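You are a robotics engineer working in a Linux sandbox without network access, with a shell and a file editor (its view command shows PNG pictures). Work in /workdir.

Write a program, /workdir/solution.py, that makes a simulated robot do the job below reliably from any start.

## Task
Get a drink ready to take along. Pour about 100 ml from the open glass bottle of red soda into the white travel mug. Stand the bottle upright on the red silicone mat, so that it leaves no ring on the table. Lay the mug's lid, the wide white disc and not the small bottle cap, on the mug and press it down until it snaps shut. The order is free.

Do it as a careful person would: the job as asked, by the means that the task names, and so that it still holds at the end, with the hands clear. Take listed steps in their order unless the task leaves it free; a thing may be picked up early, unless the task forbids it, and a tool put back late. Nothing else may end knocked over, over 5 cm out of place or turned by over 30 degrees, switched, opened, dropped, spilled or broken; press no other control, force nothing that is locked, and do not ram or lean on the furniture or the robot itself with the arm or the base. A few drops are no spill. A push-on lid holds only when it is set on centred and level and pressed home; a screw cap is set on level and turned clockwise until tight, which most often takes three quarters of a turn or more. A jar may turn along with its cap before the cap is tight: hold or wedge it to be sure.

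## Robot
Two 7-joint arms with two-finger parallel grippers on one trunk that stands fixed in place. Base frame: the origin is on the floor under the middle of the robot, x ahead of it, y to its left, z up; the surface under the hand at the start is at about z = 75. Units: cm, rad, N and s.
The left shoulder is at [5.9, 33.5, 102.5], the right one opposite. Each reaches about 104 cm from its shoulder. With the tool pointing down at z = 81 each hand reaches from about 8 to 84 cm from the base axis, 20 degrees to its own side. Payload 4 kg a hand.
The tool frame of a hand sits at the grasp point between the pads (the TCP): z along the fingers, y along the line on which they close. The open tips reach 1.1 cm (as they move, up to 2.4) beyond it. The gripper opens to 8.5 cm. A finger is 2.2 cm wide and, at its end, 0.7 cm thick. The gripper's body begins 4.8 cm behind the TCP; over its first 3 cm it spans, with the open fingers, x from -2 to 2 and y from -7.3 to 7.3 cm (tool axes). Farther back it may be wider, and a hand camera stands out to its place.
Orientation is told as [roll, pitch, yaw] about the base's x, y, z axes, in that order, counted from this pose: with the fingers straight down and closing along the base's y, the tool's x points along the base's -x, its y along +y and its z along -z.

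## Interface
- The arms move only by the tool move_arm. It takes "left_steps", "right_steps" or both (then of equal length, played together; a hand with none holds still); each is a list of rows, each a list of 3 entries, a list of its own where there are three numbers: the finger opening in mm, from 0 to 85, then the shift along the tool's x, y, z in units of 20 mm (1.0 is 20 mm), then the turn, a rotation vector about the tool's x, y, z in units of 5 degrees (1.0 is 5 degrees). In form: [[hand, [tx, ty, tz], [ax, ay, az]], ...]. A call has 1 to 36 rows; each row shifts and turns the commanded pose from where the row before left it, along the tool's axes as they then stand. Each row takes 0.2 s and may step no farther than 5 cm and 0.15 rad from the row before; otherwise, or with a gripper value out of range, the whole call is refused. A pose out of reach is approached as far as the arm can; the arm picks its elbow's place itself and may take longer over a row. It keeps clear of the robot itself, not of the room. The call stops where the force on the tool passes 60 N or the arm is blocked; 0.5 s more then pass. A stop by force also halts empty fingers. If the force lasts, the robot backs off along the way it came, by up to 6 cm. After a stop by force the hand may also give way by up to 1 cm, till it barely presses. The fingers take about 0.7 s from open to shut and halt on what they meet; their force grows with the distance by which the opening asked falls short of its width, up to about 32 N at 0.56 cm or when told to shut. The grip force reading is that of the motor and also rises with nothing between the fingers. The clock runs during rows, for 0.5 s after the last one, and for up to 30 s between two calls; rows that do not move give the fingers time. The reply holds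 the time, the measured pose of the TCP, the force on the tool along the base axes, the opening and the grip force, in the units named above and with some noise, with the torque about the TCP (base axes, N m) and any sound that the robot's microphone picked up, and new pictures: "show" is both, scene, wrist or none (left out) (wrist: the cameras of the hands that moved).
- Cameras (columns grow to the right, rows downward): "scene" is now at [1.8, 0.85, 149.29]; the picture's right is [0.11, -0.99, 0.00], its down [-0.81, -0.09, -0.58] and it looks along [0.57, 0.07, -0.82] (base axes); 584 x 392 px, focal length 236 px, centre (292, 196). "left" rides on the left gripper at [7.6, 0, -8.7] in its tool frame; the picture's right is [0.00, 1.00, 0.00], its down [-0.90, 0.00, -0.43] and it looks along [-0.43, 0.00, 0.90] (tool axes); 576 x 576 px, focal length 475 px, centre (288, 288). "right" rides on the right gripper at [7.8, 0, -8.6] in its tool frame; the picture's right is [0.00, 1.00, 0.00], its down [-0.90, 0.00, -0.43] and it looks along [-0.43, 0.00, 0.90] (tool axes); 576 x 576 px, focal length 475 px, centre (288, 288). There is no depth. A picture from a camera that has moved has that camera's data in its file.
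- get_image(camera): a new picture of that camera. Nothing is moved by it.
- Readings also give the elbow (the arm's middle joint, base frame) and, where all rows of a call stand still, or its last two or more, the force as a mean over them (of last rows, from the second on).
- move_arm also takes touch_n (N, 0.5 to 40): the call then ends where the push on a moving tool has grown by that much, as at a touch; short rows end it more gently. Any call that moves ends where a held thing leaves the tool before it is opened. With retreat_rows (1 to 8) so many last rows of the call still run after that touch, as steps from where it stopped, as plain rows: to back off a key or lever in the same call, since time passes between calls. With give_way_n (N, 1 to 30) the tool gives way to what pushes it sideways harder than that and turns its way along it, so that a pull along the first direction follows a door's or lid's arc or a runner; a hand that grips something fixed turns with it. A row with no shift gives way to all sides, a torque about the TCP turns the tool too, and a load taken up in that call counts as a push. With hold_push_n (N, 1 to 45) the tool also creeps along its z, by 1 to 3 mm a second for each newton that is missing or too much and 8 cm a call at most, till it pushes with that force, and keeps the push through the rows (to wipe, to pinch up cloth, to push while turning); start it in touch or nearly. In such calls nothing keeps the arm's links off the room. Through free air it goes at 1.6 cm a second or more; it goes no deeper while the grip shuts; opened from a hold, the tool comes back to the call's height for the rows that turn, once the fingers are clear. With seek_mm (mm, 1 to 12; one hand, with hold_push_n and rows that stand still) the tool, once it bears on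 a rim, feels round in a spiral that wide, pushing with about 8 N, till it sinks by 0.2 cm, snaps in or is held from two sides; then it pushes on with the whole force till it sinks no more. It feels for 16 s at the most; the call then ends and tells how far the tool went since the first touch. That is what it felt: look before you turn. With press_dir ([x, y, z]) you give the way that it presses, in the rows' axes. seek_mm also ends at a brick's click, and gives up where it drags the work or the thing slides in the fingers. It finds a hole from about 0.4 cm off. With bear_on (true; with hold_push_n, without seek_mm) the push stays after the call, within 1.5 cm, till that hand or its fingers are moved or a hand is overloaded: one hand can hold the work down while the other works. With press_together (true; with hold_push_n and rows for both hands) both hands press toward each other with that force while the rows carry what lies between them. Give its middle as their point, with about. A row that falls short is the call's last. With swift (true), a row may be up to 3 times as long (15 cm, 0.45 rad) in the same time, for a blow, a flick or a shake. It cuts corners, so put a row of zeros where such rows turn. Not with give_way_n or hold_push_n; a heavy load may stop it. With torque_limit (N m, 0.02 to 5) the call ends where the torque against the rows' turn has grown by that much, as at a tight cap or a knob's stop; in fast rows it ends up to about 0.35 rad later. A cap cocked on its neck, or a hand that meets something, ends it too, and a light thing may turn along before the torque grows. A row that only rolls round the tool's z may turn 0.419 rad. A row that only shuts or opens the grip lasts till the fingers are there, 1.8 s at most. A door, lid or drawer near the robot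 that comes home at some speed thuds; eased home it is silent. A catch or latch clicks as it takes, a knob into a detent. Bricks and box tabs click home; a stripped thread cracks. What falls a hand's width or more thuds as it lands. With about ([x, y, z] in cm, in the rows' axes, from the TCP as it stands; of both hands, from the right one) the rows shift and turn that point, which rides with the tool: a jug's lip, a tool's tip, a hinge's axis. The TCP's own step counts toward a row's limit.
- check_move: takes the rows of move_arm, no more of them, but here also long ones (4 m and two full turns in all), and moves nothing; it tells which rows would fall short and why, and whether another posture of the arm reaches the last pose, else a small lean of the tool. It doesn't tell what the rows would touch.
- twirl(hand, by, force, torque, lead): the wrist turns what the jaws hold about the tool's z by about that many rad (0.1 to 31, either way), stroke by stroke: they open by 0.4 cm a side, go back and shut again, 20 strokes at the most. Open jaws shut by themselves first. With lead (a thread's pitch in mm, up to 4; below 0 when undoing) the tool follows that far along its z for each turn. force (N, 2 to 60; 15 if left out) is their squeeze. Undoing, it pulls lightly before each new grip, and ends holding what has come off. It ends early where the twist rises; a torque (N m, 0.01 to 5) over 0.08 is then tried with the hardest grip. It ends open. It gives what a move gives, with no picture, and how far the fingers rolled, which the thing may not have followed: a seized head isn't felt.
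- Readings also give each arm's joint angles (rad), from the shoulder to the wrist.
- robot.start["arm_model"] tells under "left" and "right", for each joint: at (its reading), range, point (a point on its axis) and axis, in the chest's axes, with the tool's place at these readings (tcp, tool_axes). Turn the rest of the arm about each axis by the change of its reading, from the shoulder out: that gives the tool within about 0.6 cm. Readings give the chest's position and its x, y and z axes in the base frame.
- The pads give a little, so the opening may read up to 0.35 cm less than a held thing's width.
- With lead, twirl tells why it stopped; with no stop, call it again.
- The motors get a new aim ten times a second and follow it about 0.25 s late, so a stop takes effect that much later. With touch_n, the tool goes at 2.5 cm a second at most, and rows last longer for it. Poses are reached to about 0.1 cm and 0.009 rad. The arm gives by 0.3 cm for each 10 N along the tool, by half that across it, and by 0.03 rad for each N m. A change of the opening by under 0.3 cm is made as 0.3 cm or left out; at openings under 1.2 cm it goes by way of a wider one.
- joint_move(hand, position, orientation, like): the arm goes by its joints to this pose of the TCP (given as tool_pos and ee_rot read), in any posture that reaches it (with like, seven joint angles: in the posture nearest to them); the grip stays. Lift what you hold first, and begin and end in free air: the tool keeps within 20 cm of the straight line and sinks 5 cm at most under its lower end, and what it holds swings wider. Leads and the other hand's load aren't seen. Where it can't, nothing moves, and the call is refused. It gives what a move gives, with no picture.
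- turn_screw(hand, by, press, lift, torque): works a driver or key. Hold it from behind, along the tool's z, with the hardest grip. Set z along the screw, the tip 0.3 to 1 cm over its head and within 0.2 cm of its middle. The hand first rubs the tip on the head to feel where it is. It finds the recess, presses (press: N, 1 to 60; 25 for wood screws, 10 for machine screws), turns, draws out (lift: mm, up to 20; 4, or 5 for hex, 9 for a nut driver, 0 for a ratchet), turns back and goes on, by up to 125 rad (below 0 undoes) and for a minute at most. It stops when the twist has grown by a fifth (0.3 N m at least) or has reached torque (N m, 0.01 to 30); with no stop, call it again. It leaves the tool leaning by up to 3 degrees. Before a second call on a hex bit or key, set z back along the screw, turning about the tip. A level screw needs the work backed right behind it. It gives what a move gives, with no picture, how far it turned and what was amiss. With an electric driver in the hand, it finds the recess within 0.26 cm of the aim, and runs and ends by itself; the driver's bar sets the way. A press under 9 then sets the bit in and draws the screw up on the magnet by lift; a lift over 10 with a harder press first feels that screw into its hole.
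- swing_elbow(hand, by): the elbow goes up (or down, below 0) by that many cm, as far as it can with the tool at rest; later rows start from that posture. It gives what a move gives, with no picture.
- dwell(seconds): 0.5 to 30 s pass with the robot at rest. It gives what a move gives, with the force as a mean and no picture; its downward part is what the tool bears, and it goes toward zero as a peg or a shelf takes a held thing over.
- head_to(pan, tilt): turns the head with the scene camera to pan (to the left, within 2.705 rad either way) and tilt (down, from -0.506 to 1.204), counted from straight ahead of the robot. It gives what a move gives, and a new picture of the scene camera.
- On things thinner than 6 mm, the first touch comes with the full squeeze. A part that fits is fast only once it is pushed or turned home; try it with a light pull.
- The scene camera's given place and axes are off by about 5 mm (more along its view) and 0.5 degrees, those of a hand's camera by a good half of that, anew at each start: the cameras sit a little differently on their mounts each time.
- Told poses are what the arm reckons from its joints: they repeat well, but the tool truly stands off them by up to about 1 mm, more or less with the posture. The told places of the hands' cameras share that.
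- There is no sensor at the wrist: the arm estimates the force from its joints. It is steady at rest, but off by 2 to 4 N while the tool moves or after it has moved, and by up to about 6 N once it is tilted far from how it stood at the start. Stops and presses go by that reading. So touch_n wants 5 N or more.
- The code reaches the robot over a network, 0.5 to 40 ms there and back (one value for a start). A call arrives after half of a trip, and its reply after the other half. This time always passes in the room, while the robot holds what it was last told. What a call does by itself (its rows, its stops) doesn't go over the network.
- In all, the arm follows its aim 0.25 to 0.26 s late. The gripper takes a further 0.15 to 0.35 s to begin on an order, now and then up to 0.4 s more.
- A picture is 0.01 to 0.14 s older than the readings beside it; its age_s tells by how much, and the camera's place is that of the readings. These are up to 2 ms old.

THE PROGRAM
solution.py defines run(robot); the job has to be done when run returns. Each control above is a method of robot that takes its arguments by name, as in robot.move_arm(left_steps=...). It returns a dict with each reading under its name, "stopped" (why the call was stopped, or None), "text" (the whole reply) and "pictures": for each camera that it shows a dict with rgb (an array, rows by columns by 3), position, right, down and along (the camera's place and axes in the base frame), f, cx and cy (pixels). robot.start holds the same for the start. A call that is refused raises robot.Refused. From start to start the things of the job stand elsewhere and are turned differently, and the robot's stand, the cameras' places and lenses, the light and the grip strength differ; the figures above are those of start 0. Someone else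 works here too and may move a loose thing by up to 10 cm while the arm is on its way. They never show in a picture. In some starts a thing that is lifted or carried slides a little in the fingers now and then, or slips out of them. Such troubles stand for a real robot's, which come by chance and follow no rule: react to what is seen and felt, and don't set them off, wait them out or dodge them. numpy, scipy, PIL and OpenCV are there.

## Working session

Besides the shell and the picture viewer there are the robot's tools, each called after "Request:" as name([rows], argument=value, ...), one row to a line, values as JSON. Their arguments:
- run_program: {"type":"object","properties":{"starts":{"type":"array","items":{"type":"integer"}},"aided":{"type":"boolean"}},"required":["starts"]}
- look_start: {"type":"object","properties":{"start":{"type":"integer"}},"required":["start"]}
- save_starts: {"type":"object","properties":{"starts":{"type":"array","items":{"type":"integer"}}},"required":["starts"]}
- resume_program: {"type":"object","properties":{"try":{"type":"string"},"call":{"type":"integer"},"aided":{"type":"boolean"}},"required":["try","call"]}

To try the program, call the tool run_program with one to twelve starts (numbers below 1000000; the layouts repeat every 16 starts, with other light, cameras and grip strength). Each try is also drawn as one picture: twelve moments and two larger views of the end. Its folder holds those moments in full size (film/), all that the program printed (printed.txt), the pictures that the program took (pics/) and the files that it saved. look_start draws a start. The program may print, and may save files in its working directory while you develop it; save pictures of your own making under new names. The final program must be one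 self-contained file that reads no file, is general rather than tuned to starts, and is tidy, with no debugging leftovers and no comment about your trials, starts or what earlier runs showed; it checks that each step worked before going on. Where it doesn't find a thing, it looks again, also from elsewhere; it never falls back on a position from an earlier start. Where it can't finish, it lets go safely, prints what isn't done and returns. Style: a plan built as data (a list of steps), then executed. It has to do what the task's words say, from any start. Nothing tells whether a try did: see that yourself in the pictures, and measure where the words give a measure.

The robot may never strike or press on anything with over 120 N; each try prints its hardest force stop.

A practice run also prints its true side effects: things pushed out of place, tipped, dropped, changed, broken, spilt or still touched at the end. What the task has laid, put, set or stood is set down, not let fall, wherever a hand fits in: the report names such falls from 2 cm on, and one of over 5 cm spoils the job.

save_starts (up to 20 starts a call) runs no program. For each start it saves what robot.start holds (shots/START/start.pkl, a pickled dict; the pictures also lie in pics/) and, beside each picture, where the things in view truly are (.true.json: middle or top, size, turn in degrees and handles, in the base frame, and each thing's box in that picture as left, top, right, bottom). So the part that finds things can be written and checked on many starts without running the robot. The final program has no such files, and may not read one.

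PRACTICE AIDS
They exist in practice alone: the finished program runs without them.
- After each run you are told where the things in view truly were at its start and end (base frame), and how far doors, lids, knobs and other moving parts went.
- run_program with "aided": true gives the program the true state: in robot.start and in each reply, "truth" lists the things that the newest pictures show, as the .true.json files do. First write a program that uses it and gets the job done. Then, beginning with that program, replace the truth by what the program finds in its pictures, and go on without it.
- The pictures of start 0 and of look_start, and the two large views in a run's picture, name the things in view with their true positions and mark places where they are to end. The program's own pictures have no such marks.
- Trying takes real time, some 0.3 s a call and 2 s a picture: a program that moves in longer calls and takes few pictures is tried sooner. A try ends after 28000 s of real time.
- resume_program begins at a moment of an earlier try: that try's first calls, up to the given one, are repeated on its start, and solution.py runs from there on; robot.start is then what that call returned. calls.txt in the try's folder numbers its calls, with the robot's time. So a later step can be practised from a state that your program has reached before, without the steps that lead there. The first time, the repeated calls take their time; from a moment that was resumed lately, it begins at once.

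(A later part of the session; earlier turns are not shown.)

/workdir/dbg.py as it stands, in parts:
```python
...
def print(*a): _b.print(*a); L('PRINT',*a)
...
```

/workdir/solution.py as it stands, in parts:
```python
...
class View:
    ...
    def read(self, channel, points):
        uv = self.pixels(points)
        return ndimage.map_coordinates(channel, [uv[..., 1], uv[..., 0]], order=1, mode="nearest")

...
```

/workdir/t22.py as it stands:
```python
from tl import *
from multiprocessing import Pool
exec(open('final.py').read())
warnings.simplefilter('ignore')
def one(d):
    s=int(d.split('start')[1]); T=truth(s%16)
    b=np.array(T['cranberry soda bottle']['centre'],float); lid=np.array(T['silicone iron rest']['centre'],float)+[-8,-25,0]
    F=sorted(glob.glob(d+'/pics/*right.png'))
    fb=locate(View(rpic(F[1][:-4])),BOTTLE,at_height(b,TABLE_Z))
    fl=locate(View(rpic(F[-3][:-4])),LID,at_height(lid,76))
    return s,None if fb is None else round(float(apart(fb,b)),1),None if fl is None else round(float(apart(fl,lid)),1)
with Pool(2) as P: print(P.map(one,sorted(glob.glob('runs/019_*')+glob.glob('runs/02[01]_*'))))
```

```bash
cd /workdir && sed -i 's/F\[-3\]/F[-5]/' t22.py && python t22.py; python - <<'E'
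import ast,collections
src=open('/workdir/solution.py').read(); t=ast.parse(src)
loads=collections.Counter([n.id for n in ast.walk(t) if isinstance(n,ast.Name) and isinstance(n.ctx,ast.Load)]+[n.attr for n in ast.walk(t) if isinstance(n,ast.Attribute) and isinstance(n.ctx,ast.Load)])
defs={n.name for n in ast.walk(t) if isinstance(n,(ast.FunctionDef,ast.ClassDef))}|{n.id for n in ast.walk(t) if isinstance(n,ast.Name) and isinstance(n.ctx,ast.Store)}|{n.attr for n in ast.walk(t) if isinstance(n,ast.Attribute) and isinstance(n.ctx,ast.Store)}|{(a.asname or a.name) for n in ast.walk(t) if isinstance(n,(ast.Import,ast.ImportFrom)) for a in n.names}
import builtins
args={a.arg for n in ast.walk(t) if isinstance(n,ast.arguments) for a in n.args+n.kwonlyargs+[x for x in (n.vararg,n.kwarg) if x]}|{n.name for n in ast.walk(t) if isinstance(n,ast.ExceptHandler)}
print('unused',sorted(d for d in defs if not loads[d]))
print('undefined',sorted({n.id for n in ast.walk(t) if isinstance(n,ast.Name) and isinstance(n.ctx,ast.Load)}-defs-args-set(dir(builtins))))
E
```

```text
[(108, 0.1, 0.3), (109, 0.4, 0.5), (110, 0.2, 0.2), (111, 0.5, 0.4), (112, 0.2, 0.4), (113, 0.2, 0.3), (114, 0.2, 0.2), (115, 0.4, 0.2), (117, 0.8, 0.1), (118, 0.4, 0.2), (119, 0.5, 0.4), (120, 0.3, 0.2), (10808, 0.7, 0.5), (11913, 0.2, 0.4), (13002, 0.2, 0.2), (14107, 0.3, 0.7), (2016, 0.3, 0.5), (3105, 0.4, 0.1), (4210, 0.3, 0.8), (5315, 0.4, 0.3), (6404, 0.2, 0.3), (7509, 0.1, 0.2), (8614, 0.5, 0.4), (9703, 0.5, 0.4), (1, 0.6, 0.3), (101, 0.4, 0.5), (103, 0.2, 0.4), (104, 0.8, 0.3), (118, 0.3, 0.3), (6, 0.4, 0.6), (7, 0.4, 0.2)]
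unused ['_', 'run']
undefined []
```

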